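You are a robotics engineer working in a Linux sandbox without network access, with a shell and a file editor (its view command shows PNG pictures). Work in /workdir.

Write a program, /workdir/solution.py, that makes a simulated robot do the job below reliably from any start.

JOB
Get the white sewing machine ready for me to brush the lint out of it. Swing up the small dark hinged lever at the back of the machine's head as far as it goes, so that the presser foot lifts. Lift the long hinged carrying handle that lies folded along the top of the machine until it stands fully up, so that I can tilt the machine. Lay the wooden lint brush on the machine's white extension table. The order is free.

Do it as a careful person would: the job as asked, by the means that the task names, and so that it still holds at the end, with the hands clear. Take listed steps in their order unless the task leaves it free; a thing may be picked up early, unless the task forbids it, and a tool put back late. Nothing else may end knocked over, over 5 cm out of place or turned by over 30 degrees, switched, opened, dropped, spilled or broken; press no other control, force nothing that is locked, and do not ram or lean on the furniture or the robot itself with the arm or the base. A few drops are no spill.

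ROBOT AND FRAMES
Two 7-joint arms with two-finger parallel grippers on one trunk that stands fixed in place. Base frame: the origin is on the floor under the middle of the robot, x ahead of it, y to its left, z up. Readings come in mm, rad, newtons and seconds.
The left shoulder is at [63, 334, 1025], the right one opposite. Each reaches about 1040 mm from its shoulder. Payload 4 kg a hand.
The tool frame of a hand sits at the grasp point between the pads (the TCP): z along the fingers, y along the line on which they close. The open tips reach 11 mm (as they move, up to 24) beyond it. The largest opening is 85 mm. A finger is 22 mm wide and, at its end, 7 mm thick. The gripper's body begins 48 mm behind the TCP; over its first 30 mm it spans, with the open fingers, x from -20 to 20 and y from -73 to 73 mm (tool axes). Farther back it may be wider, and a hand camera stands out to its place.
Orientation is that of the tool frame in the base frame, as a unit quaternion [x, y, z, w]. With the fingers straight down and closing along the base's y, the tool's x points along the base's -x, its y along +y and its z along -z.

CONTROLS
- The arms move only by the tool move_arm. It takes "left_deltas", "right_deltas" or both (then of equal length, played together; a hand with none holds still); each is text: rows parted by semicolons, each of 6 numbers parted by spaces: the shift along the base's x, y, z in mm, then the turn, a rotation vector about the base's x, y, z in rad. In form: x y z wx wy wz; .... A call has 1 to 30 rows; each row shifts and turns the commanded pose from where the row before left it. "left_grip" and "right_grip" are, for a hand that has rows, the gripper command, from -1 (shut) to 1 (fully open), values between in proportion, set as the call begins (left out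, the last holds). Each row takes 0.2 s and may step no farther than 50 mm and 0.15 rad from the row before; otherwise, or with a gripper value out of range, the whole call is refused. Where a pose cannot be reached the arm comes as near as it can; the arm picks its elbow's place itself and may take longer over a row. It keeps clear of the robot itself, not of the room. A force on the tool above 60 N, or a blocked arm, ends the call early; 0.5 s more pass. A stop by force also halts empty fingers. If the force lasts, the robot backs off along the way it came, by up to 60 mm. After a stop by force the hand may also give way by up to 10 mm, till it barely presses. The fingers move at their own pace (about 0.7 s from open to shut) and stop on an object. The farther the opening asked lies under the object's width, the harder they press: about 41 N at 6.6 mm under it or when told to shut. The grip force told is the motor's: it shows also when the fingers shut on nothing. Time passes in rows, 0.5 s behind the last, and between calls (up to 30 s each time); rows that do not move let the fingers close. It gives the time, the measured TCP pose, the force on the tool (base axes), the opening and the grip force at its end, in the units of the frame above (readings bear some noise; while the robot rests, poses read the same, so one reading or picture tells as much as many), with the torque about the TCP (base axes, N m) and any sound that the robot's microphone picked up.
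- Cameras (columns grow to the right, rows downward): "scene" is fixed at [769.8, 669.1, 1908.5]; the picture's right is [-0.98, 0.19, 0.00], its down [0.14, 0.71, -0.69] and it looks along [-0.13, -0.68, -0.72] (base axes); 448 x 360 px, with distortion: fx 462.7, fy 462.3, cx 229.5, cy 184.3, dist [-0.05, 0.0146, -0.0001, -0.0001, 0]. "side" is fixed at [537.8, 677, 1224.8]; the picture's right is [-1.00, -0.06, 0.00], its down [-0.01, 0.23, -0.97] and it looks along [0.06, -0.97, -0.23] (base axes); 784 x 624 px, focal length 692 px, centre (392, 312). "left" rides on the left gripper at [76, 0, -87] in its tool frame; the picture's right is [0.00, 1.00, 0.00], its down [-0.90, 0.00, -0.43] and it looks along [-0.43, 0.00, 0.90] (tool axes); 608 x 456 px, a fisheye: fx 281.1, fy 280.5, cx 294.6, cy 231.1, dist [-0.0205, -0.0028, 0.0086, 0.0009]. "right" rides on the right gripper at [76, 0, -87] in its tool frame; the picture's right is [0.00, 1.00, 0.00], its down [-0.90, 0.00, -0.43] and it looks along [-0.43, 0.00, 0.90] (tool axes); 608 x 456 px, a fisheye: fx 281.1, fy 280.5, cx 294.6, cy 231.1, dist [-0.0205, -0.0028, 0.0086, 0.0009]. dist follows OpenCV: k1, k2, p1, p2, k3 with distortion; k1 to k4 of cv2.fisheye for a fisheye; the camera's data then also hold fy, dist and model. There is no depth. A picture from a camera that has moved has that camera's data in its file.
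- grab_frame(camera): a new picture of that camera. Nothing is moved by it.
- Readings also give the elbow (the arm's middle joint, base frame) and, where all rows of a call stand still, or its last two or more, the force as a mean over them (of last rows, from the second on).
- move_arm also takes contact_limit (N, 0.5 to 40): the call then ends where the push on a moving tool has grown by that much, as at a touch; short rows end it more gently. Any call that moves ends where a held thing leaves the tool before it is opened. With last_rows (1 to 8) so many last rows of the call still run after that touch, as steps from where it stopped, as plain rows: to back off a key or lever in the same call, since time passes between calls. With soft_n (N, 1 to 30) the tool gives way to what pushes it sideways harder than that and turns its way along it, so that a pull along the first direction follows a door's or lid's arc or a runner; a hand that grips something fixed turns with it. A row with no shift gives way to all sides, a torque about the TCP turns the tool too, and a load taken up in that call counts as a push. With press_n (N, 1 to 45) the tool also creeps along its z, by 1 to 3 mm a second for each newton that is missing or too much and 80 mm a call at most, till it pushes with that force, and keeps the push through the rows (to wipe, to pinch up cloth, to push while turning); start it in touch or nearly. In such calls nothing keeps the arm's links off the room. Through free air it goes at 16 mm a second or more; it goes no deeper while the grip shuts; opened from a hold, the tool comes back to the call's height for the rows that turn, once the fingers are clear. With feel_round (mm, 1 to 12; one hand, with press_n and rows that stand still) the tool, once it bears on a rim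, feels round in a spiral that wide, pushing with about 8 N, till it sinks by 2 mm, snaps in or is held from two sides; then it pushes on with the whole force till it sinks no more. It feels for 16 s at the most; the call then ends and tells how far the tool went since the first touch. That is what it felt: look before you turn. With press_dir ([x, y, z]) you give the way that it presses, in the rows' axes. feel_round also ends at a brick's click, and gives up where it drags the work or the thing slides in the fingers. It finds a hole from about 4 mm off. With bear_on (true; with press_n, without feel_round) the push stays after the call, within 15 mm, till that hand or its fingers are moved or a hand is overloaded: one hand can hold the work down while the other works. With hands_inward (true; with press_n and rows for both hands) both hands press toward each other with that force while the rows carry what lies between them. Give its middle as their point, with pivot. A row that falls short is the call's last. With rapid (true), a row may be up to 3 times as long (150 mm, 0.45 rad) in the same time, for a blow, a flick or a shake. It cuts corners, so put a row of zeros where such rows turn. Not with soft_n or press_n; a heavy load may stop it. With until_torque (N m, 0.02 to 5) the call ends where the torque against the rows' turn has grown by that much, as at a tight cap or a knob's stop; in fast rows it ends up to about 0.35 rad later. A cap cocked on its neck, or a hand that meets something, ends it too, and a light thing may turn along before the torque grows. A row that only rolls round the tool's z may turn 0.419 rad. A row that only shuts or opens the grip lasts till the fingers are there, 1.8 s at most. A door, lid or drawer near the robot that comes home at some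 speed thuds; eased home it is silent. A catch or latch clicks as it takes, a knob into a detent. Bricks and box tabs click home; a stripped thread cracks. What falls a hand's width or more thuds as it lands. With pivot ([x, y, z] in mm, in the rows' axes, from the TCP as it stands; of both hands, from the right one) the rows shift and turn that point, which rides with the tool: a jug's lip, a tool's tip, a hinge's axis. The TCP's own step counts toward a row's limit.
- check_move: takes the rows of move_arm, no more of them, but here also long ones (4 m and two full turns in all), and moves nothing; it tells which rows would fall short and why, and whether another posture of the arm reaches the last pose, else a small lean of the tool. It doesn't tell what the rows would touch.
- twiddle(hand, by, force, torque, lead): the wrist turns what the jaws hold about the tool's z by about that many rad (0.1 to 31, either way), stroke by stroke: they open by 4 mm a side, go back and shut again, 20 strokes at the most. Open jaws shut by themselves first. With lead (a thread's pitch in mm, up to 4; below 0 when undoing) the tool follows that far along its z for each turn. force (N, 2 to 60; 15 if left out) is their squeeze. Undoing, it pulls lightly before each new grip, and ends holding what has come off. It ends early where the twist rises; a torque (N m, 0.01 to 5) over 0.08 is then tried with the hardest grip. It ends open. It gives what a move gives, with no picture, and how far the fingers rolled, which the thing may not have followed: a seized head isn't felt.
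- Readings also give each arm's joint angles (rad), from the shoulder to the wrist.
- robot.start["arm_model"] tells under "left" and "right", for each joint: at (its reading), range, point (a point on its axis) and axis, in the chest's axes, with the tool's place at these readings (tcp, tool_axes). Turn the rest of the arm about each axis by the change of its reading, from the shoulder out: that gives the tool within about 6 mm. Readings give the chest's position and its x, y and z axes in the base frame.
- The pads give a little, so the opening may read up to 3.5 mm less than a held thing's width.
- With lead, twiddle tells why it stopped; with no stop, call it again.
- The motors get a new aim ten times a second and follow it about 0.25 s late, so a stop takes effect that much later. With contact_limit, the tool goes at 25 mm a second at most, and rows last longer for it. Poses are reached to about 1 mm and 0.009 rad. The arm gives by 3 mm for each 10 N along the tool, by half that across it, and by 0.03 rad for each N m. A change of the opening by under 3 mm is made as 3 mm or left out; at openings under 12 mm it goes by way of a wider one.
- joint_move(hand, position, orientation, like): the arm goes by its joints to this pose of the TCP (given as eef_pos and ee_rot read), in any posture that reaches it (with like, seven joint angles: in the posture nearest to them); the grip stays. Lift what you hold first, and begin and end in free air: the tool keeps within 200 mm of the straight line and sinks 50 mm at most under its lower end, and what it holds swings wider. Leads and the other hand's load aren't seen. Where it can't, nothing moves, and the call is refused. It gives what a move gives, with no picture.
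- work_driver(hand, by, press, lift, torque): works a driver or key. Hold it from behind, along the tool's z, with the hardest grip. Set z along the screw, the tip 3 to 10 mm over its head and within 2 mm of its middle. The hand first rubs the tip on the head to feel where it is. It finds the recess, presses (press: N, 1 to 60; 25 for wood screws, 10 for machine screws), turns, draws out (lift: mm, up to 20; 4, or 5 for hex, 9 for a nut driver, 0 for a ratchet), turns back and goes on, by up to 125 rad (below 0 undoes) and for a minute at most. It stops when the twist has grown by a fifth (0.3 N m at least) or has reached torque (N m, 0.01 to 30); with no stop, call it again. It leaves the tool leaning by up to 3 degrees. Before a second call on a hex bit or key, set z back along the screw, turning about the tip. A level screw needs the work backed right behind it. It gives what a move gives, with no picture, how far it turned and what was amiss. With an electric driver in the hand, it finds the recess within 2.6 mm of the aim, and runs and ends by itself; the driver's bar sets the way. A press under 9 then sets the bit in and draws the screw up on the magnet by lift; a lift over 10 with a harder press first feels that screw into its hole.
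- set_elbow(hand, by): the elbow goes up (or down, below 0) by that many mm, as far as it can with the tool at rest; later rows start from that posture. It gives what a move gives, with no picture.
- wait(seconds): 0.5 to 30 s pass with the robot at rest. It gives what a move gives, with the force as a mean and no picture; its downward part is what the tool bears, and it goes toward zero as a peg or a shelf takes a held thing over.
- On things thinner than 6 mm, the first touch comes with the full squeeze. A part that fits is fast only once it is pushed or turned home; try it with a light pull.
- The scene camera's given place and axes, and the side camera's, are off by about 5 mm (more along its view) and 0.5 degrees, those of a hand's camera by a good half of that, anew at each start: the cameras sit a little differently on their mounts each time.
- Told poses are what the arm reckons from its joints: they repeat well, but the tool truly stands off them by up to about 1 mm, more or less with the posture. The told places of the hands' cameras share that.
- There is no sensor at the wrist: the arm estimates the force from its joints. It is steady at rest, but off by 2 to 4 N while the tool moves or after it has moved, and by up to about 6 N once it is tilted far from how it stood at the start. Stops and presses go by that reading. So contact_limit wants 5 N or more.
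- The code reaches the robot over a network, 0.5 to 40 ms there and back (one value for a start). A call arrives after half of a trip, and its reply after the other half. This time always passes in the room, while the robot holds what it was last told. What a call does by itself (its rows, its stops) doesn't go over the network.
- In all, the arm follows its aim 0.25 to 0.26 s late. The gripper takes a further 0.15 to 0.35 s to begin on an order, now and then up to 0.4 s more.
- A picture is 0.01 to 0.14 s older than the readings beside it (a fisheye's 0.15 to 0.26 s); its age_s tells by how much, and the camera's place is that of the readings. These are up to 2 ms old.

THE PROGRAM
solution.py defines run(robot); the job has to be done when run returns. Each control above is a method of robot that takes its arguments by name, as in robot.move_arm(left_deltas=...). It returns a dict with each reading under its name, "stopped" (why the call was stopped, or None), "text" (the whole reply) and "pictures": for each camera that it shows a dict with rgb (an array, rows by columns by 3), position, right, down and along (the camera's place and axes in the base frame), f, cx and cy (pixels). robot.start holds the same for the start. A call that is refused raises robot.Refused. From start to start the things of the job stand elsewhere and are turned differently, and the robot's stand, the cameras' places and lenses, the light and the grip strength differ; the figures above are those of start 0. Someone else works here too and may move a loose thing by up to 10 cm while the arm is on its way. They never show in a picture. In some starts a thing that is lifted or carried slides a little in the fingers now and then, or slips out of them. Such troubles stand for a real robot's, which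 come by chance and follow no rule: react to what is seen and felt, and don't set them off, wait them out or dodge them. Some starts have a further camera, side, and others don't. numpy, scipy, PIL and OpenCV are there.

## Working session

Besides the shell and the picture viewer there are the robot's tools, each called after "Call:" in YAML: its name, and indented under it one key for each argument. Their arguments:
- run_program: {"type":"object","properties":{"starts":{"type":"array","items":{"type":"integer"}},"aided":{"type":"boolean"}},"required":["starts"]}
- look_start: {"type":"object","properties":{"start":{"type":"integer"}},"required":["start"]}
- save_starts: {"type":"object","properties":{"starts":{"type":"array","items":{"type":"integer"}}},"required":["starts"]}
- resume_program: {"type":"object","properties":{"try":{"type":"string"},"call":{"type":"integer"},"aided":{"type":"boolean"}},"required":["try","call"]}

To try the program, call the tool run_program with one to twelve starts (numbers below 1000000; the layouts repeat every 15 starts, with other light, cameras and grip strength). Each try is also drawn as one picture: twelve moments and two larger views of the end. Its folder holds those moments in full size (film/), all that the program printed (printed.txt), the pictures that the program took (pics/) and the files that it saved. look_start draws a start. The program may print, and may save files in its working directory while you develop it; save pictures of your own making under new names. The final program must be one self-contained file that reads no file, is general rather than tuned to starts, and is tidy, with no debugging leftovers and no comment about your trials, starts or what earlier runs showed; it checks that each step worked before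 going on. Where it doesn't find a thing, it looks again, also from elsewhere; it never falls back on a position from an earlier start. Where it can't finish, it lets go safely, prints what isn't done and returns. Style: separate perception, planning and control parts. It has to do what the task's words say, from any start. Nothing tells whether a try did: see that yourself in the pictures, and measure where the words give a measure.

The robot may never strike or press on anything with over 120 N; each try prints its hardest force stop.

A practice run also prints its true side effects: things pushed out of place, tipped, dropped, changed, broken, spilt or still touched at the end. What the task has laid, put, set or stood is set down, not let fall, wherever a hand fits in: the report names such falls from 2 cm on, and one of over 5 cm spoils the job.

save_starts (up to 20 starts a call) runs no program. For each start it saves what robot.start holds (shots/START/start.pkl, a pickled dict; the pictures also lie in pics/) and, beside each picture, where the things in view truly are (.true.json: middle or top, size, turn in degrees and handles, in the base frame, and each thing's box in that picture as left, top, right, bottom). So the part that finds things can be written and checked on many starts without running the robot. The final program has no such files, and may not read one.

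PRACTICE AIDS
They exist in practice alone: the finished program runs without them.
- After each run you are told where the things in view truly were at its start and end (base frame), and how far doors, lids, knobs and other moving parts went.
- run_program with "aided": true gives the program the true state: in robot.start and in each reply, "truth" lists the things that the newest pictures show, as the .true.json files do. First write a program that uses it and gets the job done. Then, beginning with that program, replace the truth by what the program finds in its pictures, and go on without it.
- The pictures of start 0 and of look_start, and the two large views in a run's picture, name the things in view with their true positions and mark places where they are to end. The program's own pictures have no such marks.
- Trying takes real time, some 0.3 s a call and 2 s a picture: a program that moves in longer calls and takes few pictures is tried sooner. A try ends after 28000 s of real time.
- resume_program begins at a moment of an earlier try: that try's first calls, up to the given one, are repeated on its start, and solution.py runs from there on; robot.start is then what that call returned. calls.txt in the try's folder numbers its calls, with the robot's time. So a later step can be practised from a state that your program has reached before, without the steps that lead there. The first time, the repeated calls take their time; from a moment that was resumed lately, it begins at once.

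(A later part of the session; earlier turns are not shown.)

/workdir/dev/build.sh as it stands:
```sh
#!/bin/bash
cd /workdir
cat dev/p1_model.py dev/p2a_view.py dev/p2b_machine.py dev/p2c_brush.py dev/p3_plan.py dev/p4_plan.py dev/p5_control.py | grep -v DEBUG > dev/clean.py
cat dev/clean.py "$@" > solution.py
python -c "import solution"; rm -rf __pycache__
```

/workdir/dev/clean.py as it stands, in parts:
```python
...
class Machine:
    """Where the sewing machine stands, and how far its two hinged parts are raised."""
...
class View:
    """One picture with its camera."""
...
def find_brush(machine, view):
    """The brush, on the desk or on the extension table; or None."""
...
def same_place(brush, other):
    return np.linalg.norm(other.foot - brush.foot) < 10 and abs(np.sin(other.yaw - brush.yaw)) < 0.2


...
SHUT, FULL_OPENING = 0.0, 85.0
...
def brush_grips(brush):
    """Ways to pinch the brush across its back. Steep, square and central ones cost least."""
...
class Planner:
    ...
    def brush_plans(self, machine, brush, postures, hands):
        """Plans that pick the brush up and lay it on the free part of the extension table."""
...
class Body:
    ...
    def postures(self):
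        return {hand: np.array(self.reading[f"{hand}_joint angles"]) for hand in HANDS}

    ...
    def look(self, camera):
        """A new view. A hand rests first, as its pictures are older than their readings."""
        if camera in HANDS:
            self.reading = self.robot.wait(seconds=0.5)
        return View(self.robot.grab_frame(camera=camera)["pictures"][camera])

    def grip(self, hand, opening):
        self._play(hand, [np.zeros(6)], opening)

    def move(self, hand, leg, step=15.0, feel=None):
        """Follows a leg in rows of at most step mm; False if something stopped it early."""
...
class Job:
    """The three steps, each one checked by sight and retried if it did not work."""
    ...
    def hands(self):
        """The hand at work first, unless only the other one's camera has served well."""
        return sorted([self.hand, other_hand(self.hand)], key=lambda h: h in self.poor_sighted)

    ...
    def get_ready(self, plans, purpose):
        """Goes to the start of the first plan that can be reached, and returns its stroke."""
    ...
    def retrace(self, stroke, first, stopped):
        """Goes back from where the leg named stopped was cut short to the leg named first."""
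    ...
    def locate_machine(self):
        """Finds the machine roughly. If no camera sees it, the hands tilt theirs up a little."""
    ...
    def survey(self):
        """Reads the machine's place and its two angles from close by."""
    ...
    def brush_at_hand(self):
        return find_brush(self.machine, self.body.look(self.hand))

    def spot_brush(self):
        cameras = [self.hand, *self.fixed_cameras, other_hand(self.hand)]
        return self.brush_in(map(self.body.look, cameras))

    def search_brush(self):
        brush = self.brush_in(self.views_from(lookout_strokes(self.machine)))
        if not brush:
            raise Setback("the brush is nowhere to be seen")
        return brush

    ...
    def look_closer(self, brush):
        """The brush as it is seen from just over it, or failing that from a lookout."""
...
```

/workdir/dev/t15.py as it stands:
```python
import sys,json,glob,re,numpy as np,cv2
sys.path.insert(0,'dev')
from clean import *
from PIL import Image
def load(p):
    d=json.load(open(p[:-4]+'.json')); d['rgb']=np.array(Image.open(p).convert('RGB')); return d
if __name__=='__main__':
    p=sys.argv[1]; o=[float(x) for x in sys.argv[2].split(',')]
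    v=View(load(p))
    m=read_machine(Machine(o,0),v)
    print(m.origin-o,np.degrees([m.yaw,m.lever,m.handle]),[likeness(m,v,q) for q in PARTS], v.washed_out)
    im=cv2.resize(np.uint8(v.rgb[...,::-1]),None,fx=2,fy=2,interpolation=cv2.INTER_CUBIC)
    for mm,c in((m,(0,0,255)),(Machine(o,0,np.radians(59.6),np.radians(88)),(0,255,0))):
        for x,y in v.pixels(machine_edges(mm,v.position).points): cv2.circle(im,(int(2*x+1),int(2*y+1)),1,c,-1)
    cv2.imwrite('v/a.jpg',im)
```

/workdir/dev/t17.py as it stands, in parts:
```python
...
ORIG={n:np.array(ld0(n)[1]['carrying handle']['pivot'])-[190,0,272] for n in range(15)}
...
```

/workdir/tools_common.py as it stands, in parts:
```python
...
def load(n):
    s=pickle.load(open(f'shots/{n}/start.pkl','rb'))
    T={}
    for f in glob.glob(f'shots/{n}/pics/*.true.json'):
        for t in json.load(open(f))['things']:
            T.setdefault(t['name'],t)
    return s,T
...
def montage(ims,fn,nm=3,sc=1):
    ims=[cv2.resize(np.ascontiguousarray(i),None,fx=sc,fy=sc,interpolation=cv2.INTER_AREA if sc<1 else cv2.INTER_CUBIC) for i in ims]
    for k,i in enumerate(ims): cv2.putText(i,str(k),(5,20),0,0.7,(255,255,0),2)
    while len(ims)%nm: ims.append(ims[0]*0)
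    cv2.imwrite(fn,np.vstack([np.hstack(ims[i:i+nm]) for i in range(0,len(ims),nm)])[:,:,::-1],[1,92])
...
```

```bash
cd /workdir && for r in 313 315; do ls runs/023_start$r/pics/*.png | xargs -n1 basename | tr '\n' ' '; echo; tail -n +36 runs/023_start$r/calls.txt | awk '{printf "%s:%s:%s ", $1,$2,substr($4,1,5)}'; echo; done; cat tools_common.py | head -40
```

```text
000_left.png 000_right.png 000_scene.png 000_side.png 001_scene.png 011_right.png 017_right.png 030_right.png 034_right.png 050_right.png 053_right.png 054_scene.png 060_right.png 065_right.png 074_right.png 080_right.png 093_right.png 098_right.png 102_right.png 119_right.png 124_right.png 129_right.png 
36:95.1:grab_ 37:97.0:wait 38:97.0:grab_ 39:97.8:grab_ 40:101.9:joint 41:105.1:joint 42:108.1:joint 43:109.1:wait 44:109.1:grab_ 45:110.6:joint 46:112.6:move_ 47:113.6:wait 48:113.6:grab_ 49:117.3:move_ 50:119.0:move_ 51:120.5:move_ 52:124.8:move_ 53:126.1:move_ 54:127.1:wait 55:127.1:grab_ 56:130.9:joint 57:133.7:joint 58:136.0:joint 59:137.0:wait 60:137.0:grab_ 61:138.8:joint 62:140.3:move_ 63:146.8:move_ 64:149.1:move_ 65:155.6:move_ 66:160.5:move_ 67:163.8:move_ 68:165.3:move_ 69:166.3:wait 70:166.3:grab_ 71:169.4:joint 72:171.9:joint 73:172.9:wait 74:172.9:grab_ 75:174.3:joint 76:176.2:move_ 77:177.2:wait 78:177.2:grab_ 79:180.9:move_ 80:182.2:move_ 81:183.9:move_ 82:189.8:move_ 83:191.9:move_ 84:198.4:move_ 85:201.9:move_ 86:207.6:move_ 87:209.1:move_ 88:210.4:move_ 89:214.1:move_ 90:215.2:move_ 91:216.2:wait 92:216.2:grab_ 93:218.6:joint 94:221.0:joint 95:222.0:wait 96:222.0:grab_ 97:225.9:joint 98:230.0:joint 99:231.0:wait 100:231.0:grab_ 
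000_left.png 000_right.png 000_scene.png 000_side.png 001_scene.png 014_right.png 021_right.png 034_right.png 038_right.png 054_right.png 056_right.png 060_right.png 064_right.png 082_right.png 087_right.png 093_right.png 094_scene.png 
36:102.1:joint 37:103.1:wait 38:103.1:grab_ 39:105.0:wait 40:105.0:grab_ 41:109.3:joint 42:110.3:wait 43:110.3:grab_ 44:111.8:joint 45:113.7:move_ 46:114.7:wait 47:114.7:grab_ 48:118.4:move_ 49:119.7:move_ 50:121.5:move_ 51:124.5:move_ 52:126.6:move_ 53:133.1:move_ 54:136.6:move_ 55:142.1:move_ 56:143.9:move_ 57:145.2:move_ 58:148.9:move_ 59:150.4:move_ 60:151.4:wait 61:151.4:grab_ 62:154.4:joint 63:156.7:joint 64:157.7:wait 65:157.7:grab_ 66:161.9:joint 67:165.2:joint 68:168.4:joint 69:169.4:wait 70:169.4:grab_ 71:170.3:grab_ 
import pickle, json, glob, numpy as np
def load(n):
    s=pickle.load(open(f'shots/{n}/start.pkl','rb'))
    T={}
    for f in glob.glob(f'shots/{n}/pics/*.true.json'):
        for t in json.load(open(f))['things']:
            T.setdefault(t['name'],t)
    return s,T
def project(p, P):
    P=np.atleast_2d(np.asarray(P,float))-np.asarray(p['position'])
    x=P@np.asarray(p['right']); y=P@np.asarray(p['down']); z=P@np.asarray(p['along'])
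    fx=p['f']; fy=p.get('fy',fx); m=p.get('model')
    if m=='fisheye':
        r=np.hypot(x,y); th=np.arctan2(r,z); k=p['dist']
        td=th*(1+k[0]*th**2+k[1]*th**4+k[2]*th**6+k[3]*th**8)
        s=td/np.maximum(r,1e-9); a,b=x*s,y*s
    else:
        a,b=x/z,y/z
        if m=='radial':
            k1,k2,p1,p2,k3=p['dist']; r2=a*a+b*b; g=1+k1*r2+k2*r2*r2+k3*r2**3
            a,b=a*g+2*p1*a*b+p2*(r2+2*a*a), b*g+p1*(r2+2*b*b)+2*p2*a*b
    return np.stack([fx*a+p['cx'],fy*b+p['cy']],1)
import cv2
def montage(ims,fn,nm=3,sc=1):
    ims=[cv2.resize(np.ascontiguousarray(i),None,fx=sc,fy=sc,interpolation=cv2.INTER_AREA if sc<1 else cv2.INTER_CUBIC) for i in ims]
    for k,i in enumerate(ims): cv2.putText(i,str(k),(5,20),0,0.7,(255,255,0),2)
    while len(ims)%nm: ims.append(ims[0]*0)
    cv2.imwrite(fn,np.vstack([np.hstack(ims[i:i+nm]) for i in range(0,len(ims),nm)])[:,:,::-1],[1,92])
def ray(p,uv):
    uv=np.atleast_2d(np.asarray(uv,float)); a=(uv[:,0]-p['cx'])/p['f']; b=(uv[:,1]-p['cy'])/p.get('fy',p['f']); m=p.get('model')
    if m=='fisheye':
        td=np.hypot(a,b); th=td.copy(); k=p['dist']
        for _ in range(20): th=td/(1+k[0]*th**2+k[1]*th**4+k[2]*th**6+k[3]*th**8)
        s=np.sin(th)/np.maximum(td,1e-9); v=np.stack([a*s,b*s,np.cos(th)],1)
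    else:
        x,y=a,b
        if m=='radial':
            k1,k2,p1,p2,k3=p['dist']
            for _ in range(10):
                r2=x*x+y*y; g=1+k1*r2+k2*r2*r2+k3*r2**3; x,y=a/g,b/g
```

View /workdir/runs/023_start313/film.png

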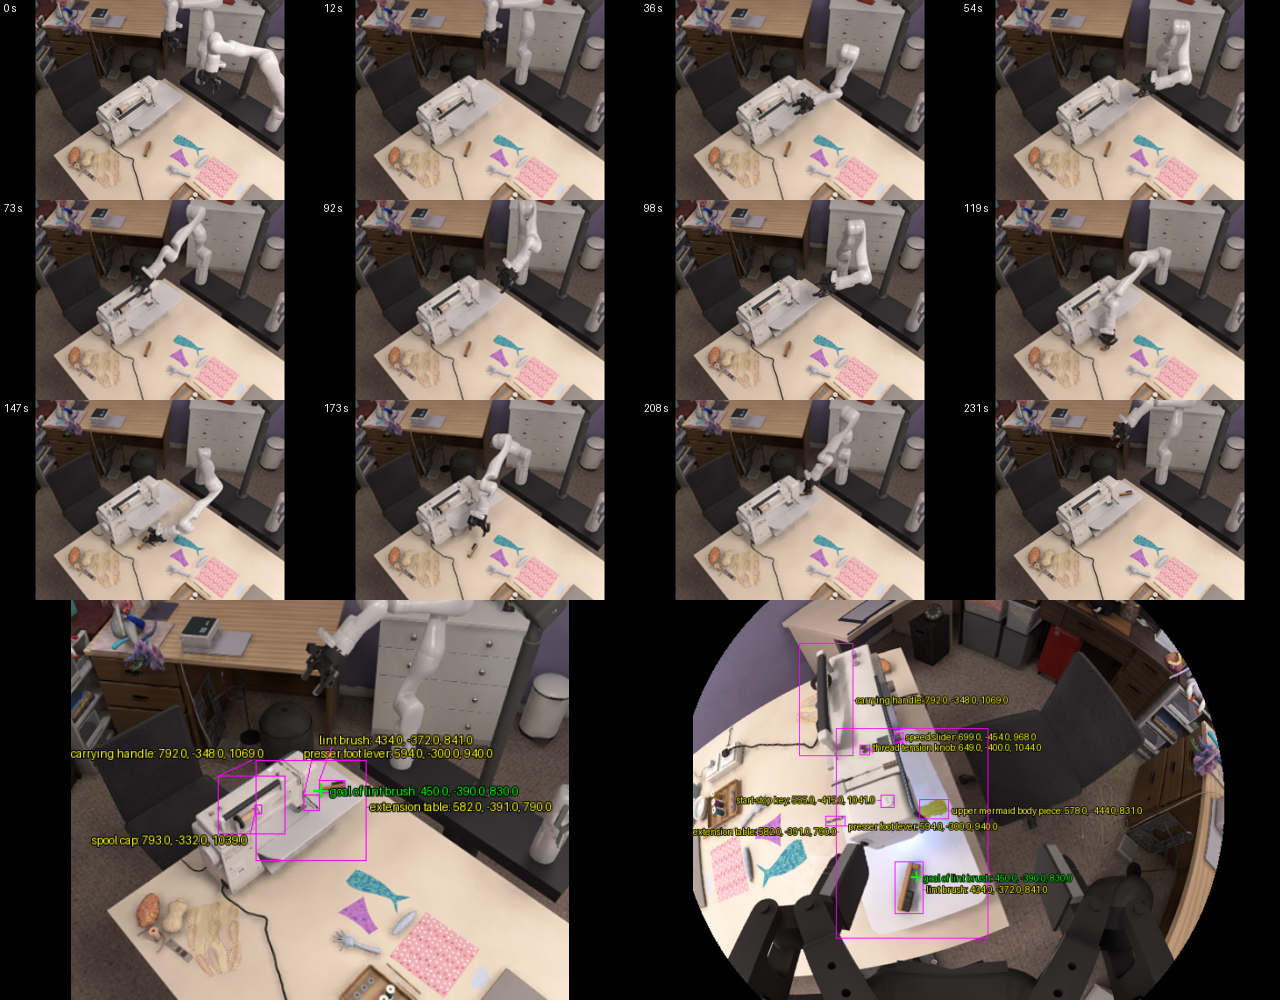

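View /workdir/runs/023_start315/film.png

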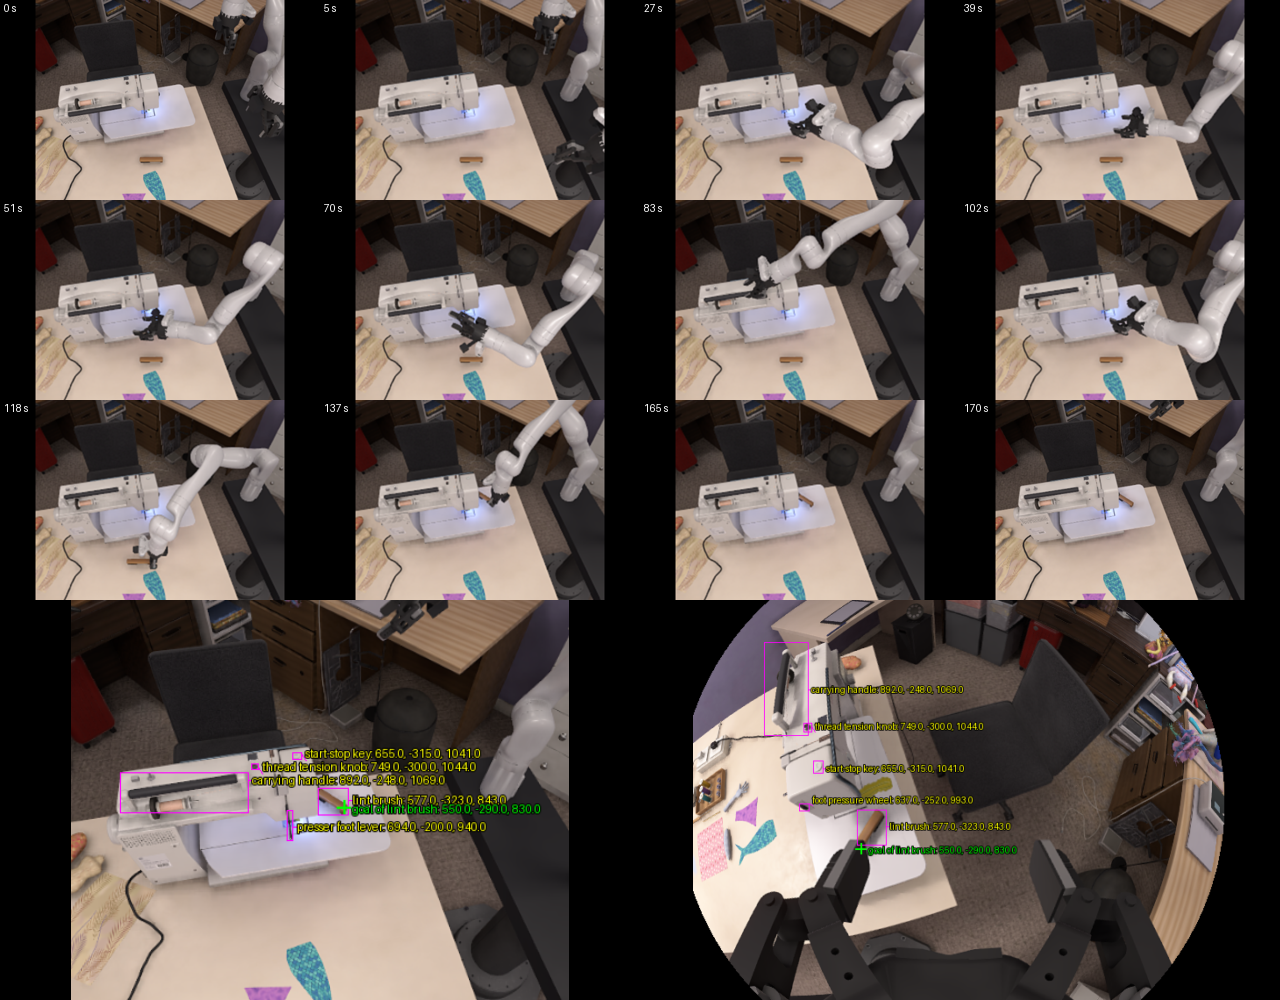

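```bash
cd /workdir && python - <<'E'
import sys; sys.path[:0]=['dev','.']
from t17 import *
from tools_common import montage
print(ld0(0)[1]['extension table top'])
ims=[]
for n,names in((313,('060','065','074','093')),(315,('060','064'))):
    for k in names:
        p=f'runs/023_start{n}/pics/{k}_right.png'; v=View(load(p)); b=find_brush(Machine(ORIG[n%15],0),v)
        print(n,k,b and (b.foot,round(np.degrees(b.yaw)))); ims.append(np.uint8(v.rgb))
montage(ims,'v/a.jpg',3,0.7)
E
```

```text
{'name': 'extension table top', 'top': [550.0, -290.0, 830.0], 'size': [170.0, 220.0], 'yaw': 180.0}
313 060 (array([ 818.77, -149.33,  750.  ]), 30)
313 065 (array([ 817.31, -149.41,  750.  ]), 30)
313 074 (array([ 803.86, -201.67,  750.  ]), 10)
313 093 (array([ 798.49, -109.8 ,  750.  ]), 15)
315 060 (array([697.13, -41.31, 750.  ]), 169)
315 064 (array([696.66, -41.53, 750.  ]), 169)
```

View /workdir/v/a.jpg

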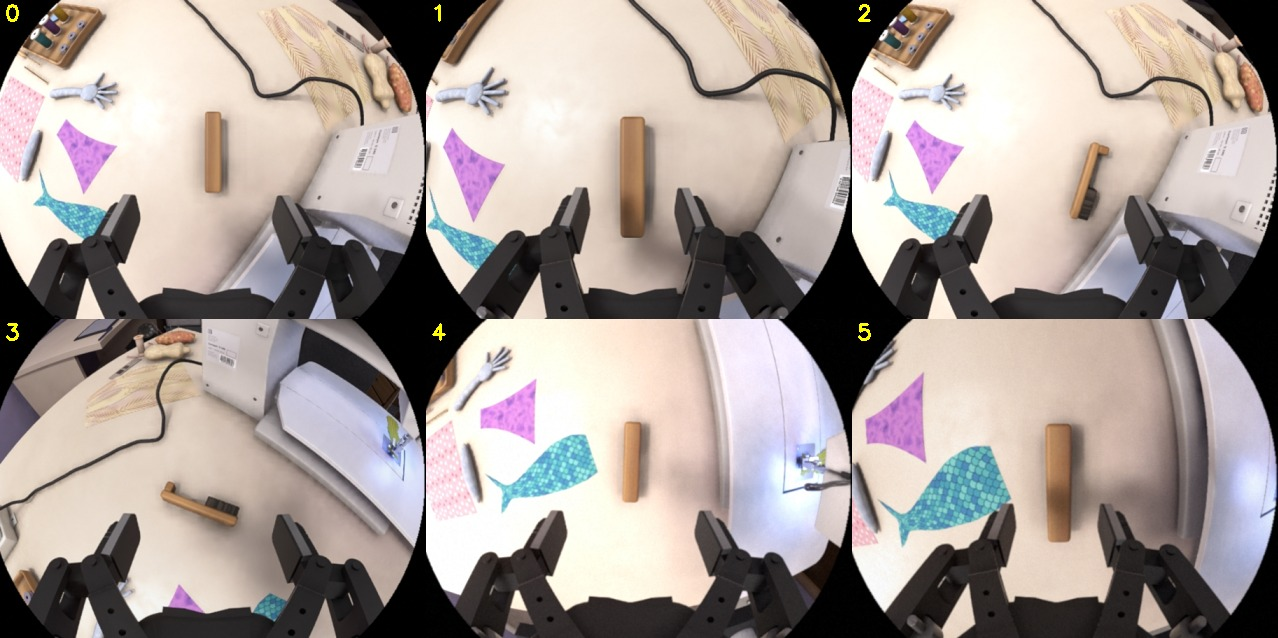

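```bash
cd /workdir && cat > solution.py <<'E'
def run(robot):
    robot.wait(seconds=0.5)
    for c in ("left","right"):
        if robot.start[c+"_eef_pos"][2]<900: robot.grab_frame(camera=c); print(c,robot.start[c+"_eef_pos"],robot.start[c+"_width"])
E
python - <<'E'
import glob
for d in sorted(glob.glob('/workdir/runs/023_*')+glob.glob('/workdir/runs/018_*')):
    L=[l.split() for l in open(d+'/calls.txt')]; k=[l[3][0] for l in L]; s=''.join(k)
    import re
    print(d[-12:],[m.start()+5 for m in re.finditer('jmwgm',s)])
E
```

```text
018_start210 [53, 64]
018_start211 [51]
018_start212 [67]
018_start213 [49, 64]
018_start214 [51]
018_start215 [49]
018_start216 [49]
018_start217 [44]
023_start308 [47, 64]
023_start309 [50, 67]
023_start310 [51]
023_start311 [47]
023_start312 [49, 60]
023_start313 [49, 79]
023_start314 [49]
023_start315 [48]
```

Call:
resume_program:
  try: "023_start315"
  call: 48

```text
start 315: the program ran to its end; ended at 119 s after 2 calls; force stops 0; side effects: none; picture: runs/024_start315/film.png
truly, at the start (base frame, mm): presser foot lever middle [694.0, -226.0, 904.0], turned to 0.5 degrees (shut 0.0, open 60.0); carrying handle middle [892.0, -203.0, 1022.0], turned to -0.0 degrees (shut 0.0, open 88.0); lint brush middle [698.0, -43.0, 763.0], turned -10.0 degrees; extension table top top [550.0, -290.0, 830.0], turned 180.0 degrees; start-stop key middle [655.0, -315.0, 1041.0], slid to -0.0 (shut 0.0, open 2.0); foot pressure wheel middle [637.0, -252.0, 993.0], turned to 0.0 degrees (shut 0.0, open 90.0); thread tension knob middle [749.0, -300.0, 1044.0], turned to 60.0 degrees (shut 0.0, open 120.0)
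truly, at the end (base frame, mm): presser foot lever middle [694.0, -200.0, 940.0], turned to 59.7 degrees (shut 0.0, open 60.0); carrying handle middle [892.0, -248.0, 1069.0], turned to 88.0 degrees (shut 0.0, open 88.0); lint brush middle [759.0, -45.0, 763.0], turned -11.0 degrees; extension table top top [550.0, -290.0, 830.0], turned 180.0 degrees; teal tail piece middle [694.0, 113.0, 750.0], its own corners [[722.0, 225.0, 750.0], [639.0, 213.0, 750.0], [688.0, 8.0, 750.0], [746.0, 16.0, 750.0]], 100% lying open; purple fin piece middle [810.0, 150.0, 750.0], its own corners [[838.0, 206.0, 750.0], [803.0, 212.0, 750.0], [747.0, 100.0, 750.0], [852.0, 82.0, 750.0]], 100% lying open; presser foot middle [682.0, -277.0, 868.0], slid to 8.9 (shut 0.0, open 9.0); extension table middle [682.0, -291.0, 790.0], turned 180.0 degrees; presser foot sole middle [682.0, -289.0, 841.0], slid to 2.1 (shut 0.0, open 2.0); needle bar middle [681.0, -292.0, 880.0], slid to 0.6 (shut 0.0, open 27.0); stuffed doll arm middle [731.0, 259.0, 761.0]; foot pressure wheel middle [637.0, -252.0, 993.0], turned to 0.0 degrees (shut 0.0, open 90.0); upper mermaid body piece middle [678.0, -344.0, 831.0], its own corners [[694.0, -281.0, 831.0], [662.0, -281.0, 831.0], [664.0, -400.0, 831.0], [701.0, -388.0, 831.0]], 100% lying open; wired doll hand middle [899.0, 204.0, 758.0], turned -160.0 degrees; sewing machine middle [835.0, -270.0, 906.0], turned 180.0 degrees; thread tension knob middle [749.0, -300.0, 1044.0], turned to 60.0 degrees (shut 0.0, open 120.0)
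truly, parts that move: presser foot lever turns from 0 (shut) to 60 (open) degrees: 0.5 at the start, 0.5 to 60 on the way, 59.7 at the end; carrying handle turns from 0 (shut) to 88 (open) degrees: -0 at the start, -0 to 88 on the way, 88 at the end; start-stop key slides from 0 (shut) to 2 (open) mm: -0 at the start, -0 to -0 on the way, -0 at the end; foot pressure wheel turns from 0 (shut) to 90 (open) degrees: 0 at the start, 0 to 0 on the way, 0 at the end; thread tension knob turns from 0 (shut) to 120 (open) degrees: 60 at the start, 60 to 60 on the way, 60 at the end; needle bar slides from 0 (shut) to 27 (open) mm: 0 at the start, 0 to 0.6 on the way, 0.6 at the end; presser foot slides from 0 (shut) to 9 (open) mm: 0.1 at the start, 0.1 to 9 on the way, 8.9 at the end; presser foot sole slides from 0 (shut) to 2 (open) mm: 1.8 at the start, 1.8 to 2.1 on the way, 2.1 at the end
right [694.5, -41.0, 780.8] 56.0
```

Call:
resume_program:
  try: "023_start313"
  call: 49

```text
start 313: the program ran to its end; ended at 118 s after 2 calls; force stops 0; side effects: lint brush is still touched; picture: runs/025_start313/film.png
truly, at the start (base frame, mm): presser foot lever middle [594.0, -326.0, 904.0], turned to 0.5 degrees (shut 0.0, open 60.0); carrying handle middle [792.0, -303.0, 1022.0], turned to -0.0 degrees (shut 0.0, open 88.0); lint brush middle [818.0, -150.0, 763.0], turned -149.0 degrees; extension table top top [450.0, -390.0, 830.0], turned 180.0 degrees; start-stop key middle [555.0, -415.0, 1041.0], slid to -0.0 (shut 0.0, open 2.0); foot pressure wheel middle [537.0, -352.0, 993.0], turned to 0.0 degrees (shut 0.0, open 90.0); thread tension knob middle [649.0, -400.0, 1044.0], turned to 60.0 degrees (shut 0.0, open 120.0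); presser foot middle [582.0, -377.0, 860.0], slid to 0.1 (shut 0.0, open 9.0); extension table middle [582.0, -391.0, 790.0], turned 180.0 degrees; upper mermaid body piece middle [578.0, -444.0, 831.0], its own corners [[594.0, -382.0, 831.0], [562.0, -382.0, 831.0], [564.0, -501.0, 831.0], [601.0, -488.0, 831.0]], 100% lying open; presser foot sole middle [582.0, -390.0, 832.0], slid to 1.8 (shut 0.0, open 2.0)
truly, at the end (base frame, mm): presser foot lever middle [594.0, -300.0, 940.0], turned to 59.7 degrees (shut 0.0, open 60.0); carrying handle middle [792.0, -348.0, 1069.0], turned to 88.0 degrees (shut 0.0, open 88.0); lint brush middle [808.0, -212.0, 763.0], turned -149.0 degrees; extension table top top [450.0, -390.0, 830.0], turned 180.0 degrees; sewing machine cord middle [1004.0, -80.0, 777.0]; purple fin piece middle [710.0, 50.0, 750.0], its own corners [[738.0, 106.0, 750.0], [703.0, 112.0, 750.0], [647.0, 0.0, 750.0], [752.0, -19.0, 750.0]], 100% lying open; sewing machine middle [735.0, -370.0, 906.0], turned 180.0 degrees; wired doll hand middle [799.0, 104.0, 758.0], turned -160.0 degrees; teal tail piece middle [594.0, 13.0, 750.0], its own corners [[622.0, 125.0, 750.0], [539.0, 113.0, 750.0], [588.0, -92.0, 750.0], [646.0, -84.0, 750.0]], 100% lying open; power switch middle [965.0, -326.0, 920.0], slid to 10.0 (shut 0.0, open 10.0); leaf-print fabric middle [1087.0, -228.0, 751.0], its own corners [[1182.0, -139.0, 751.0], [1092.0, -86.0, 751.0], [950.0, -295.0, 751.0], [1131.0, -327.0, 751.0]], 100% lying open; handwheel middle [971.0, -355.0, 955.0], turned to 0.0 degrees (shut 0.0, open 360.0); peach thread spool middle [828.0, -332.0, 1038.0], turned 91.0 degrees; spool cap middle [793.0, -332.0, 1039.0], turned 90.0 degrees; presser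 foot middle [582.0, -377.0, 868.0], slid to 8.9 (shut 0.0, open 9.0); presser foot sole middle [582.0, -390.0, 841.0], slid to 2.1 (shut 0.0, open 2.0)
truly, parts that move: presser foot lever turns from 0 (shut) to 60 (open) degrees: 0.5 at the start, 0.5 to 60 on the way, 59.7 at the end; carrying handle turns from 0 (shut) to 88 (open) degrees: -0 at the start, -0 to 88 on the way, 88 at the end; start-stop key slides from 0 (shut) to 2 (open) mm: -0 at the start, -0 to -0 on the way, -0 at the end; foot pressure wheel turns from 0 (shut) to 90 (open) degrees: 0 at the start, 0 to 0 on the way, 0 at the end; thread tension knob turns from 0 (shut) to 120 (open) degrees: 60 at the start, 60 to 60 on the way, 60 at the end; presser foot slides from 0 (shut) to 9 (open) mm: 0.1 at the start, 0.1 to 9 on the way, 8.9 at the end; presser foot sole slides from 0 (shut) to 2 (open) mm: 1.8 at the start, 1.8 to 2.1 on the way, 2.1 at the end; bobbin winder spindle turns from 0 (shut) to 360 (open) degrees: 0 at the start, 0 to 0 on the way, 0 at the end
right [813.3, -152.6, 791.5] 56.4
```

```bash
cd /workdir && cat dev/p8_cal.py; cat > dev/p8_low.py <<'E'

def _do(self):
    self.locate_machine(); self.survey()
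    brush=self.look_closer(self.spot_brush() or self.search_brush())
    grips=list(brush_grips(brush)); out=[]
    for dips in ((80,65,52,42,35,30),(52,42,35,30),(35,30)):
        globals()['brush_grips']=lambda b:[g for g in grips if g.dip in dips]
        try: stroke=self.get_ready(self.planner.brush_plans(self.machine,brush,self.body.postures(),self.hands()),'brush')
        except Setback: continue
        body=self.body; body.move(self.hand,stroke['near']); a=body.look(self.hand)
        b=find_brush(self.machine,a)
        if b and same_place(b,brush):
            body.move(self.hand,stroke['grasp'],4,self.BUMP); c=body.look(self.hand)
            self.retrace(stroke,'ready','grasp'); body.grip(self.hand,FULL_OPENING); after=self.brush_at_hand()
            out.append((dict(vars(a),_shades={}),dict(vars(c),_shades={}),tuple(brush),after and tuple(after),self.machine.origin))
        else:
            self.retrace(stroke,'ready','grasp'); body.grip(self.hand,FULL_OPENING); after=self.brush_at_hand()
        brush=after or brush
    import pickle; pickle.dump(out,open('low.pkl','wb'))
Job.do=_do
Job.undone=lambda s:{}
E
dev/build.sh dev/p8_low.py; python - <<'E'
import sys,glob,numpy as np; sys.path[:0]=['.']
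from tools_common import montage
from PIL import Image
ps=[sorted(glob.glob(f'runs/{r}/pics/*right.png'))[-1] for r in('024_start315','025_start313')]; print(ps)
montage([np.array(Image.open(p).convert('RGB')) for p in ps],'v/a.jpg',2,0.8)
E
```

```text
_review=Job.review; _loc=Job.locate_machine
def _tour(self):
    for v in self.views_from(list(survey_strokes(self.machine))[1:]): pass
def _l(self): _loc(self); _tour(self); [0 for v in self.views_from(lookout_strokes(self.machine))]
def _r(self): _tour(self); _review(self); [self.body.look(c) for c in self.fixed_cameras]
Job.review=_r; Job.locate_machine=_l
['runs/024_start315/pics/069_right.png', 'runs/025_start313/pics/069_right.png']
```

View /workdir/v/a.jpg

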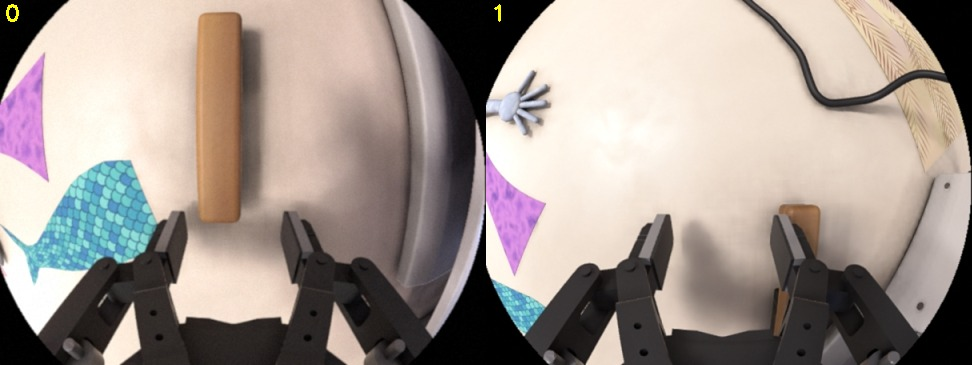

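Call:
run_program:
  starts: [211,212,214,308,310]

```text
start 211: the program ran to its end; ended at 85 s after 50 calls; force stops 0; side effects: presser lever was not taken as far as it goes; picture: runs/026_start211/film.png
truly, at the start (base frame, mm): presser foot lever middle [744.0, -176.0, 904.0], turned to 0.5 degrees (shut 0.0, open 60.0); carrying handle middle [942.0, -153.0, 1022.0], turned to -0.0 degrees (shut 0.0, open 88.0); lint brush middle [1011.0, 38.0, 763.0], turned 164.0 degrees; extension table top top [600.0, -240.0, 830.0], turned 180.0 degrees; start-stop key middle [705.0, -265.0, 1041.0], slid to -0.0 (shut 0.0, open 2.0); foot pressure wheel middle [687.0, -202.0, 993.0], turned to 0.0 degrees (shut 0.0, open 90.0)
truly, at the end (base frame, mm): presser foot lever middle [744.0, -176.0, 904.0], turned to 0.5 degrees (shut 0.0, open 60.0); carrying handle middle [942.0, -153.0, 1022.0], turned to -0.0 degrees (shut 0.0, open 88.0); lint brush middle [1011.0, 38.0, 763.0], turned 164.0 degrees; extension table top top [600.0, -240.0, 830.0], turned 180.0 degrees; purple fin piece middle [860.0, 200.0, 750.0], its own corners [[888.0, 256.0, 750.0], [853.0, 262.0, 750.0], [797.0, 150.0, 750.0], [902.0, 131.0, 750.0]], 100% lying open; wired doll hand middle [949.0, 254.0, 758.0], turned -160.0 degrees; teal tail piece middle [744.0, 163.0, 750.0], its own corners [[772.0, 275.0, 750.0], [689.0, 263.0, 750.0], [739.0, 58.0, 750.0], [796.0, 66.0, 750.0]], 100% lying open; sewing machine cord middle [1155.0, 70.0, 777.0]; spool cap middle [943.0, -182.0, 1039.0], turned 90.0 degrees; peach thread spool middle [978.0, -182.0, 1038.0], turned 91.0 degrees; sewing machine middle [885.0, -220.0, 906.0], turned 180.0 degrees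; power switch middle [1115.0, -176.0, 920.0], slid to 10.0 (shut 0.0, open 10.0); stuffed doll arm middle [781.0, 309.0, 761.0]; steel bobbin middle [1000.0, 365.0, 761.0], turned 180.0 degrees; handwheel middle [1121.0, -205.0, 955.0], turned to -0.0 degrees (shut 0.0, open 360.0); steel bobbin middle [1030.0, 365.0, 761.0], turned 180.0 degrees
truly, parts that move: presser foot lever turns from 0 (shut) to 60 (open) degrees: 0.5 at the start, 0.5 to 0.5 on the way, 0.5 at the end; carrying handle turns from 0 (shut) to 88 (open) degrees: -0 at the start, -0 to -0 on the way, -0 at the end; start-stop key slides from 0 (shut) to 2 (open) mm: -0 at the start, -0 to -0 on the way, -0 at the end; foot pressure wheel turns from 0 (shut) to 90 (open) degrees: 0 at the start, 0 to 0 on the way, 0 at the end; thread tension knob turns from 0 (shut) to 120 (open) degrees: 60 at the start, 60 to 60 on the way, 60 at the end; presser foot slides from 0 (shut) to 9 (open) mm: 0.1 at the start, 0.1 to 0.1 on the way, 0.1 at the end; presser foot sole slides from 0 (shut) to 2 (open) mm: 1.8 at the start, 1.8 to 1.8 on the way, 1.8 at the end; bobbin winder spindle turns from 0 (shut) to 360 (open) degrees: 0 at the start, 0 to 0 on the way, 0 at the end

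start 212: the program ran to its end; ended at 77 s after 48 calls; force stops 0; side effects: presser lever was not taken as far as it goes; picture: runs/026_start212/film.png
truly, at the start (base frame, mm): presser foot lever middle [544.0, -76.0, 904.0], turned to 0.5 degrees (shut 0.0, open 60.0); carrying handle middle [742.0, -53.0, 1022.0], turned to -0.0 degrees (shut 0.0, open 88.0); lint brush middle [805.0, 198.0, 763.0], turned -53.0 degrees; extension table top top [400.0, -140.0, 830.0], turned 180.0 degrees; start-stop key middle [505.0, -165.0, 1041.0], slid to -0.0 (shut 0.0, open 2.0); foot pressure wheel middle [487.0, -102.0, 993.0], turned to 0.0 degrees (shut 0.0, open 90.0); thread tension knob middle [599.0, -150.0, 1044.0], turned to 60.0 degrees (shut 0.0, open 120.0); needle bar middle [531.0, -142.0, 880.0], slid to 0.0 (shut 0.0, open 27.0); presser foot middle [532.0, -127.0, 860.0], slid to 0.1 (shut 0.0, open 9.0); extension table middle [532.0, -141.0, 790.0], turned 180.0 degrees; presser foot sole middle [532.0, -140.0, 832.0], slid to 1.8 (shut 0.0, open 2.0); upper mermaid body piece middle [528.0, -194.0, 831.0], its own corners [[544.0, -132.0, 831.0], [512.0, -132.0, 831.0], [514.0, -251.0, 831.0], [551.0, -238.0, 831.0]], 100% lying open; lower mermaid body piece middle [529.0, -194.0, 830.0], its own corners [[545.0, -132.0, 830.0], [513.0, -132.0, 830.0], [515.0, -251.0, 830.0], [552.0, -238.0, 830.0]], 100% lying open; spool cap middle [743.0, -82.0, 1039.0], turned 90.0 degrees
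truly, at the end (base frame, mm): presser foot lever middle [544.0, -76.0, 904.0], turned to 0.5 degrees (shut 0.0, open 60.0); carrying handle middle [742.0, -53.0, 1022.0], turned to -0.0 degrees (shut 0.0, open 88.0); lint brush middle [805.0, 198.0, 763.0], turned -53.0 degrees; extension table top top [400.0, -140.0, 830.0], turned 180.0 degrees; wired doll hand middle [749.0, 354.0, 758.0], turned -160.0 degrees; purple fin piece middle [660.0, 300.0, 750.0], its own corners [[688.0, 356.0, 750.0], [653.0, 362.0, 750.0], [598.0, 250.0, 750.0], [702.0, 231.0, 750.0]], 100% lying open; steel bobbin middle [800.0, 465.0, 761.0], turned 180.0 degrees; teal tail piece middle [544.0, 263.0, 750.0], its own corners [[572.0, 375.0, 750.0], [489.0, 363.0, 750.0], [539.0, 158.0, 750.0], [596.0, 166.0, 750.0]], 100% lying open; sewing machine cord middle [955.0, 170.0, 777.0]; steel bobbin middle [830.0, 465.0, 761.0], turned 180.0 degrees; stuffed doll arm middle [581.0, 409.0, 761.0]; steel bobbin middle [860.0, 465.0, 761.0], turned 180.0 degrees; teal thread spool middle [795.0, 530.0, 783.0], turned 180.0 degrees; brass turning tube middle [722.0, 525.0, 752.0], turned 180.0 degrees; purple thread spool middle [830.0, 536.0, 783.0], turned 180.0 degrees; notions tray middle [830.0, 530.0, 762.0], turned -178.0 degrees
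truly, parts that move: presser foot lever turns from 0 (shut) to 60 (open) degrees: 0.5 at the start, 0.5 to 0.5 on the way, 0.5 at the end; carrying handle turns from 0 (shut) to 88 (open) degrees: -0 at the start, -0 to -0 on the way, -0 at the end; start-stop key slides from 0 (shut) to 2 (open) mm: -0 at the start, -0 to -0 on the way, -0 at the end; foot pressure wheel turns from 0 (shut) to 90 (open) degrees: 0 at the start, 0 to 0 on the way, 0 at the end; thread tension knob turns from 0 (shut) to 120 (open) degrees: 60 at the start, 60 to 60 on the way, 60 at the end; needle bar slides from 0 (shut) to 27 (open) mm: 0 at the start, 0 to 0 on the way, 0 at the end; presser foot slides from 0 (shut) to 9 (open) mm: 0.1 at the start, 0.1 to 0.1 on the way, 0.1 at the end; presser foot sole slides from 0 (shut) to 2 (open) mm: 1.8 at the start, 1.8 to 1.8 on the way, 1.8 at the end

start 214: the program ran to its end; ended at 91 s after 52 calls; force stops 0; side effects: presser lever was not taken as far as it goes; picture: runs/026_start214/film.png
truly, at the start (base frame, mm): presser foot lever middle [644.0, -276.0, 904.0], turned to 0.5 degrees (shut 0.0, open 60.0); carrying handle middle [842.0, -253.0, 1022.0], turned to -0.0 degrees (shut 0.0, open 88.0); lint brush middle [891.0, -96.0, 763.0], turned -172.0 degrees; extension table top top [500.0, -340.0, 830.0], turned 180.0 degrees; start-stop key middle [605.0, -365.0, 1041.0], slid to -0.0 (shut 0.0, open 2.0); foot pressure wheel middle [587.0, -302.0, 993.0], turned to 0.0 degrees (shut 0.0, open 90.0); thread tension knob middle [699.0, -350.0, 1044.0], turned to 60.0 degrees (shut 0.0, open 120.0); needle bar middle [631.0, -342.0, 880.0], slid to 0.0 (shut 0.0, open 27.0); presser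 foot middle [632.0, -327.0, 860.0], slid to 0.1 (shut 0.0, open 9.0); extension table middle [632.0, -340.0, 790.0], turned 180.0 degrees
truly, at the end (base frame, mm): presser foot lever middle [644.0, -276.0, 904.0], turned to 0.5 degrees (shut 0.0, open 60.0); carrying handle middle [842.0, -253.0, 1022.0], turned to -0.0 degrees (shut 0.0, open 88.0); lint brush middle [891.0, -96.0, 763.0], turned -172.0 degrees; extension table top top [500.0, -340.0, 830.0], turned 180.0 degrees; sewing machine middle [785.0, -320.0, 906.0], turned 180.0 degrees; spool cap middle [843.0, -282.0, 1039.0], turned 90.0 degrees; peach thread spool middle [878.0, -282.0, 1038.0], turned 91.0 degrees; purple fin piece middle [760.0, 100.0, 750.0], its own corners [[788.0, 156.0, 750.0], [753.0, 162.0, 750.0], [697.0, 50.0, 750.0], [802.0, 32.0, 750.0]], 100% lying open; teal tail piece middle [644.0, 63.0, 750.0], its own corners [[672.0, 175.0, 750.0], [589.0, 163.0, 750.0], [638.0, -42.0, 750.0], [696.0, -34.0, 750.0]], 100% lying open; power switch middle [1015.0, -276.0, 920.0], slid to 10.0 (shut 0.0, open 10.0); presser foot middle [632.0, -327.0, 860.0], slid to 0.1 (shut 0.0, open 9.0); sewing machine cord middle [1054.0, -30.0, 777.0]; needle bar middle [631.0, -342.0, 880.0], slid to 0.0 (shut 0.0, open 27.0); presser foot sole middle [632.0, -339.0, 832.0], slid to 1.8 (shut 0.0, open 2.0); handwheel middle [1021.0, -305.0, 955.0], turned to -0.0 degrees (shut 0.0, open 360.0); wired doll hand middle [849.0, 154.0, 758.0], turned -160.0 degrees
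truly, parts that move: presser foot lever turns from 0 (shut) to 60 (open) degrees: 0.5 at the start, 0.5 to 0.5 on the way, 0.5 at the end; carrying handle turns from 0 (shut) to 88 (open) degrees: -0 at the start, -0 to -0 on the way, -0 at the end; start-stop key slides from 0 (shut) to 2 (open) mm: -0 at the start, -0 to -0 on the way, -0 at the end; foot pressure wheel turns from 0 (shut) to 90 (open) degrees: 0 at the start, 0 to 0 on the way, 0 at the end; thread tension knob turns from 0 (shut) to 120 (open) degrees: 60 at the start, 60 to 60 on the way, 60 at the end; needle bar slides from 0 (shut) to 27 (open) mm: 0 at the start, 0 to 0 on the way, 0 at the end; presser foot slides from 0 (shut) to 9 (open) mm: 0.1 at the start, 0.1 to 0.1 on the way, 0.1 at the end; presser foot sole slides from 0 (shut) to 2 (open) mm: 1.8 at the start, 1.8 to 1.8 on the way, 1.8 at the end

start 308: the program ran to its end; ended at 83 s after 49 calls; force stops 0; side effects: presser lever was not taken as far as it goes; picture: runs/026_start308/film.png
truly, at the start (base frame, mm): presser foot lever middle [594.0, -126.0, 904.0], turned to 0.5 degrees (shut 0.0, open 60.0); carrying handle middle [792.0, -103.0, 1022.0], turned to -0.0 degrees (shut 0.0, open 88.0); lint brush middle [600.0, 45.0, 763.0], turned -37.0 degrees; extension table top top [450.0, -190.0, 830.0], turned 180.0 degrees; start-stop key middle [555.0, -215.0, 1041.0], slid to -0.0 (shut 0.0, open 2.0); foot pressure wheel middle [537.0, -152.0, 993.0], turned to 0.0 degrees (shut 0.0, open 90.0); thread tension knob middle [649.0, -200.0, 1044.0], turned to 60.0 degrees (shut 0.0, open 120.0); needle bar middle [581.0, -192.0, 880.0], slid to 0.0 (shut 0.0, open 27.0)
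truly, at the end (base frame, mm): presser foot lever middle [594.0, -126.0, 904.0], turned to 0.5 degrees (shut 0.0, open 60.0); carrying handle middle [792.0, -103.0, 1022.0], turned to -0.0 degrees (shut 0.0, open 88.0); lint brush middle [600.0, 45.0, 763.0], turned -37.0 degrees; extension table top top [450.0, -190.0, 830.0], turned 180.0 degrees; teal tail piece middle [594.0, 213.0, 750.0], its own corners [[622.0, 325.0, 750.0], [539.0, 313.0, 750.0], [589.0, 108.0, 750.0], [646.0, 116.0, 750.0]], 100% lying open; purple fin piece middle [710.0, 250.0, 750.0], its own corners [[738.0, 306.0, 750.0], [703.0, 312.0, 750.0], [647.0, 200.0, 750.0], [752.0, 181.0, 750.0]], 100% lying open; foot pressure wheel middle [537.0, -152.0, 993.0], turned to 0.0 degrees (shut 0.0, open 90.0); presser foot middle [582.0, -177.0, 860.0], slid to 0.1 (shut 0.0, open 9.0); extension table middle [582.0, -191.0, 790.0], turned 180.0 degrees; needle bar middle [581.0, -192.0, 880.0], slid to 0.0 (shut 0.0, open 27.0); presser foot sole middle [582.0, -190.0, 832.0], slid to 1.8 (shut 0.0, open 2.0); stuffed doll arm middle [631.0, 359.0, 761.0]; start-stop key middle [555.0, -215.0, 1041.0], slid to -0.0 (shut 0.0, open 2.0); wired doll hand middle [799.0, 304.0, 758.0], turned -160.0 degrees; upper mermaid body piece middle [578.0, -244.0, 831.0], its own corners [[594.0, -182.0, 831.0], [562.0, -182.0, 831.0], [564.0, -301.0, 831.0], [601.0, -288.0, 831.0]], 100% lying open; thread tension knob middle [649.0, -200.0, 1044.0], turned to 60.0 degrees (shut 0.0, open 120.0)
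truly, parts that move: presser foot lever turns from 0 (shut) to 60 (open) degrees: 0.5 at the start, 0.5 to 0.5 on the way, 0.5 at the end; carrying handle turns from 0 (shut) to 88 (open) degrees: -0 at the start, -0 to -0 on the way, -0 at the end; start-stop key slides from 0 (shut) to 2 (open) mm: -0 at the start, -0 to -0 on the way, -0 at the end; foot pressure wheel turns from 0 (shut) to 90 (open) degrees: 0 at the start, 0 to 0 on the way, 0 at the end; thread tension knob turns from 0 (shut) to 120 (open) degrees: 60 at the start, 60 to 60 on the way, 60 at the end; needle bar slides from 0 (shut) to 27 (open) mm: 0 at the start, 0 to 0 on the way, 0 at the end; presser foot slides from 0 (shut) to 9 (open) mm: 0.1 at the start, 0.1 to 0.1 on the way, 0.1 at the end; presser foot sole slides from 0 (shut) to 2 (open) mm: 1.8 at the start, 1.8 to 1.8 on the way, 1.8 at the end

start 310: the program ran to its end; ended at 85 s after 49 calls; force stops 0; side effects: presser lever was not taken as far as it goes; picture: runs/026_start310/film.png
truly, at the start (base frame, mm): presser foot lever middle [694.0, -126.0, 904.0], turned to 0.5 degrees (shut 0.0, open 60.0); carrying handle middle [892.0, -103.0, 1022.0], turned to -0.0 degrees (shut 0.0, open 88.0); lint brush middle [722.0, 51.0, 763.0], turned 45.0 degrees; extension table top top [550.0, -190.0, 830.0], turned 180.0 degrees; start-stop key middle [655.0, -215.0, 1041.0], slid to -0.0 (shut 0.0, open 2.0); foot pressure wheel middle [637.0, -152.0, 993.0], turned to 0.0 degrees (shut 0.0, open 90.0); thread tension knob middle [749.0, -200.0, 1044.0], turned to 60.0 degrees (shut 0.0, open 120.0)
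truly, at the end (base frame, mm): presser foot lever middle [694.0, -126.0, 904.0], turned to 0.5 degrees (shut 0.0, open 60.0); carrying handle middle [892.0, -103.0, 1022.0], turned to -0.0 degrees (shut 0.0, open 88.0); lint brush middle [722.0, 51.0, 763.0], turned 45.0 degrees; extension table top top [550.0, -190.0, 830.0], turned 180.0 degrees; foot pressure wheel middle [637.0, -152.0, 993.0], turned to 0.0 degrees (shut 0.0, open 90.0); presser foot middle [682.0, -177.0, 860.0], slid to 0.1 (shut 0.0, open 9.0); teal tail piece middle [694.0, 213.0, 750.0], its own corners [[722.0, 325.0, 750.0], [639.0, 313.0, 750.0], [688.0, 108.0, 750.0], [746.0, 116.0, 750.0]], 100% lying open; needle bar middle [681.0, -192.0, 880.0], slid to 0.0 (shut 0.0, open 27.0); extension table middle [682.0, -190.0, 790.0], turned 180.0 degrees; presser foot sole middle [682.0, -189.0, 832.0], slid to 1.8 (shut 0.0, open 2.0); start-stop key middle [655.0, -215.0, 1041.0], slid to -0.0 (shut 0.0, open 2.0); upper mermaid body piece middle [678.0, -244.0, 831.0], its own corners [[694.0, -181.0, 831.0], [662.0, -181.0, 831.0], [664.0, -300.0, 831.0], [701.0, -288.0, 831.0]], 100% lying open; lower mermaid body piece middle [679.0, -244.0, 830.0], its own corners [[695.0, -181.0, 830.0], [663.0, -181.0, 830.0], [665.0, -300.0, 830.0], [703.0, -288.0, 830.0]], 100% lying open; thread tension knob middle [749.0, -200.0, 1044.0], turned to 60.0 degrees (shut 0.0, open 120.0); purple fin piece middle [810.0, 250.0, 750.0], its own corners [[838.0, 306.0, 750.0], [803.0, 312.0, 750.0], [747.0, 200.0, 750.0], [852.0, 182.0, 750.0]], 100% lying open; sewing machine middle [835.0, -170.0, 906.0], turned 180.0 degrees
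truly, parts that move: presser foot lever turns from 0 (shut) to 60 (open) degrees: 0.5 at the start, 0.5 to 0.5 on the way, 0.5 at the end; carrying handle turns from 0 (shut) to 88 (open) degrees: -0 at the start, -0 to -0 on the way, -0 at the end; start-stop key slides from 0 (shut) to 2 (open) mm: -0 at the start, -0 to -0 on the way, -0 at the end; foot pressure wheel turns from 0 (shut) to 90 (open) degrees: 0 at the start, 0 to 0 on the way, 0 at the end; thread tension knob turns from 0 (shut) to 120 (open) degrees: 60 at the start, 60 to 60 on the way, 60 at the end; needle bar slides from 0 (shut) to 27 (open) mm: 0 at the start, 0 to 0 on the way, 0 at the end; presser foot slides from 0 (shut) to 9 (open) mm: 0.1 at the start, 0.1 to 0.1 on the way, 0.1 at the end; presser foot sole slides from 0 (shut) to 2 (open) mm: 1.8 at the start, 1.8 to 1.8 on the way, 1.8 at the end
```

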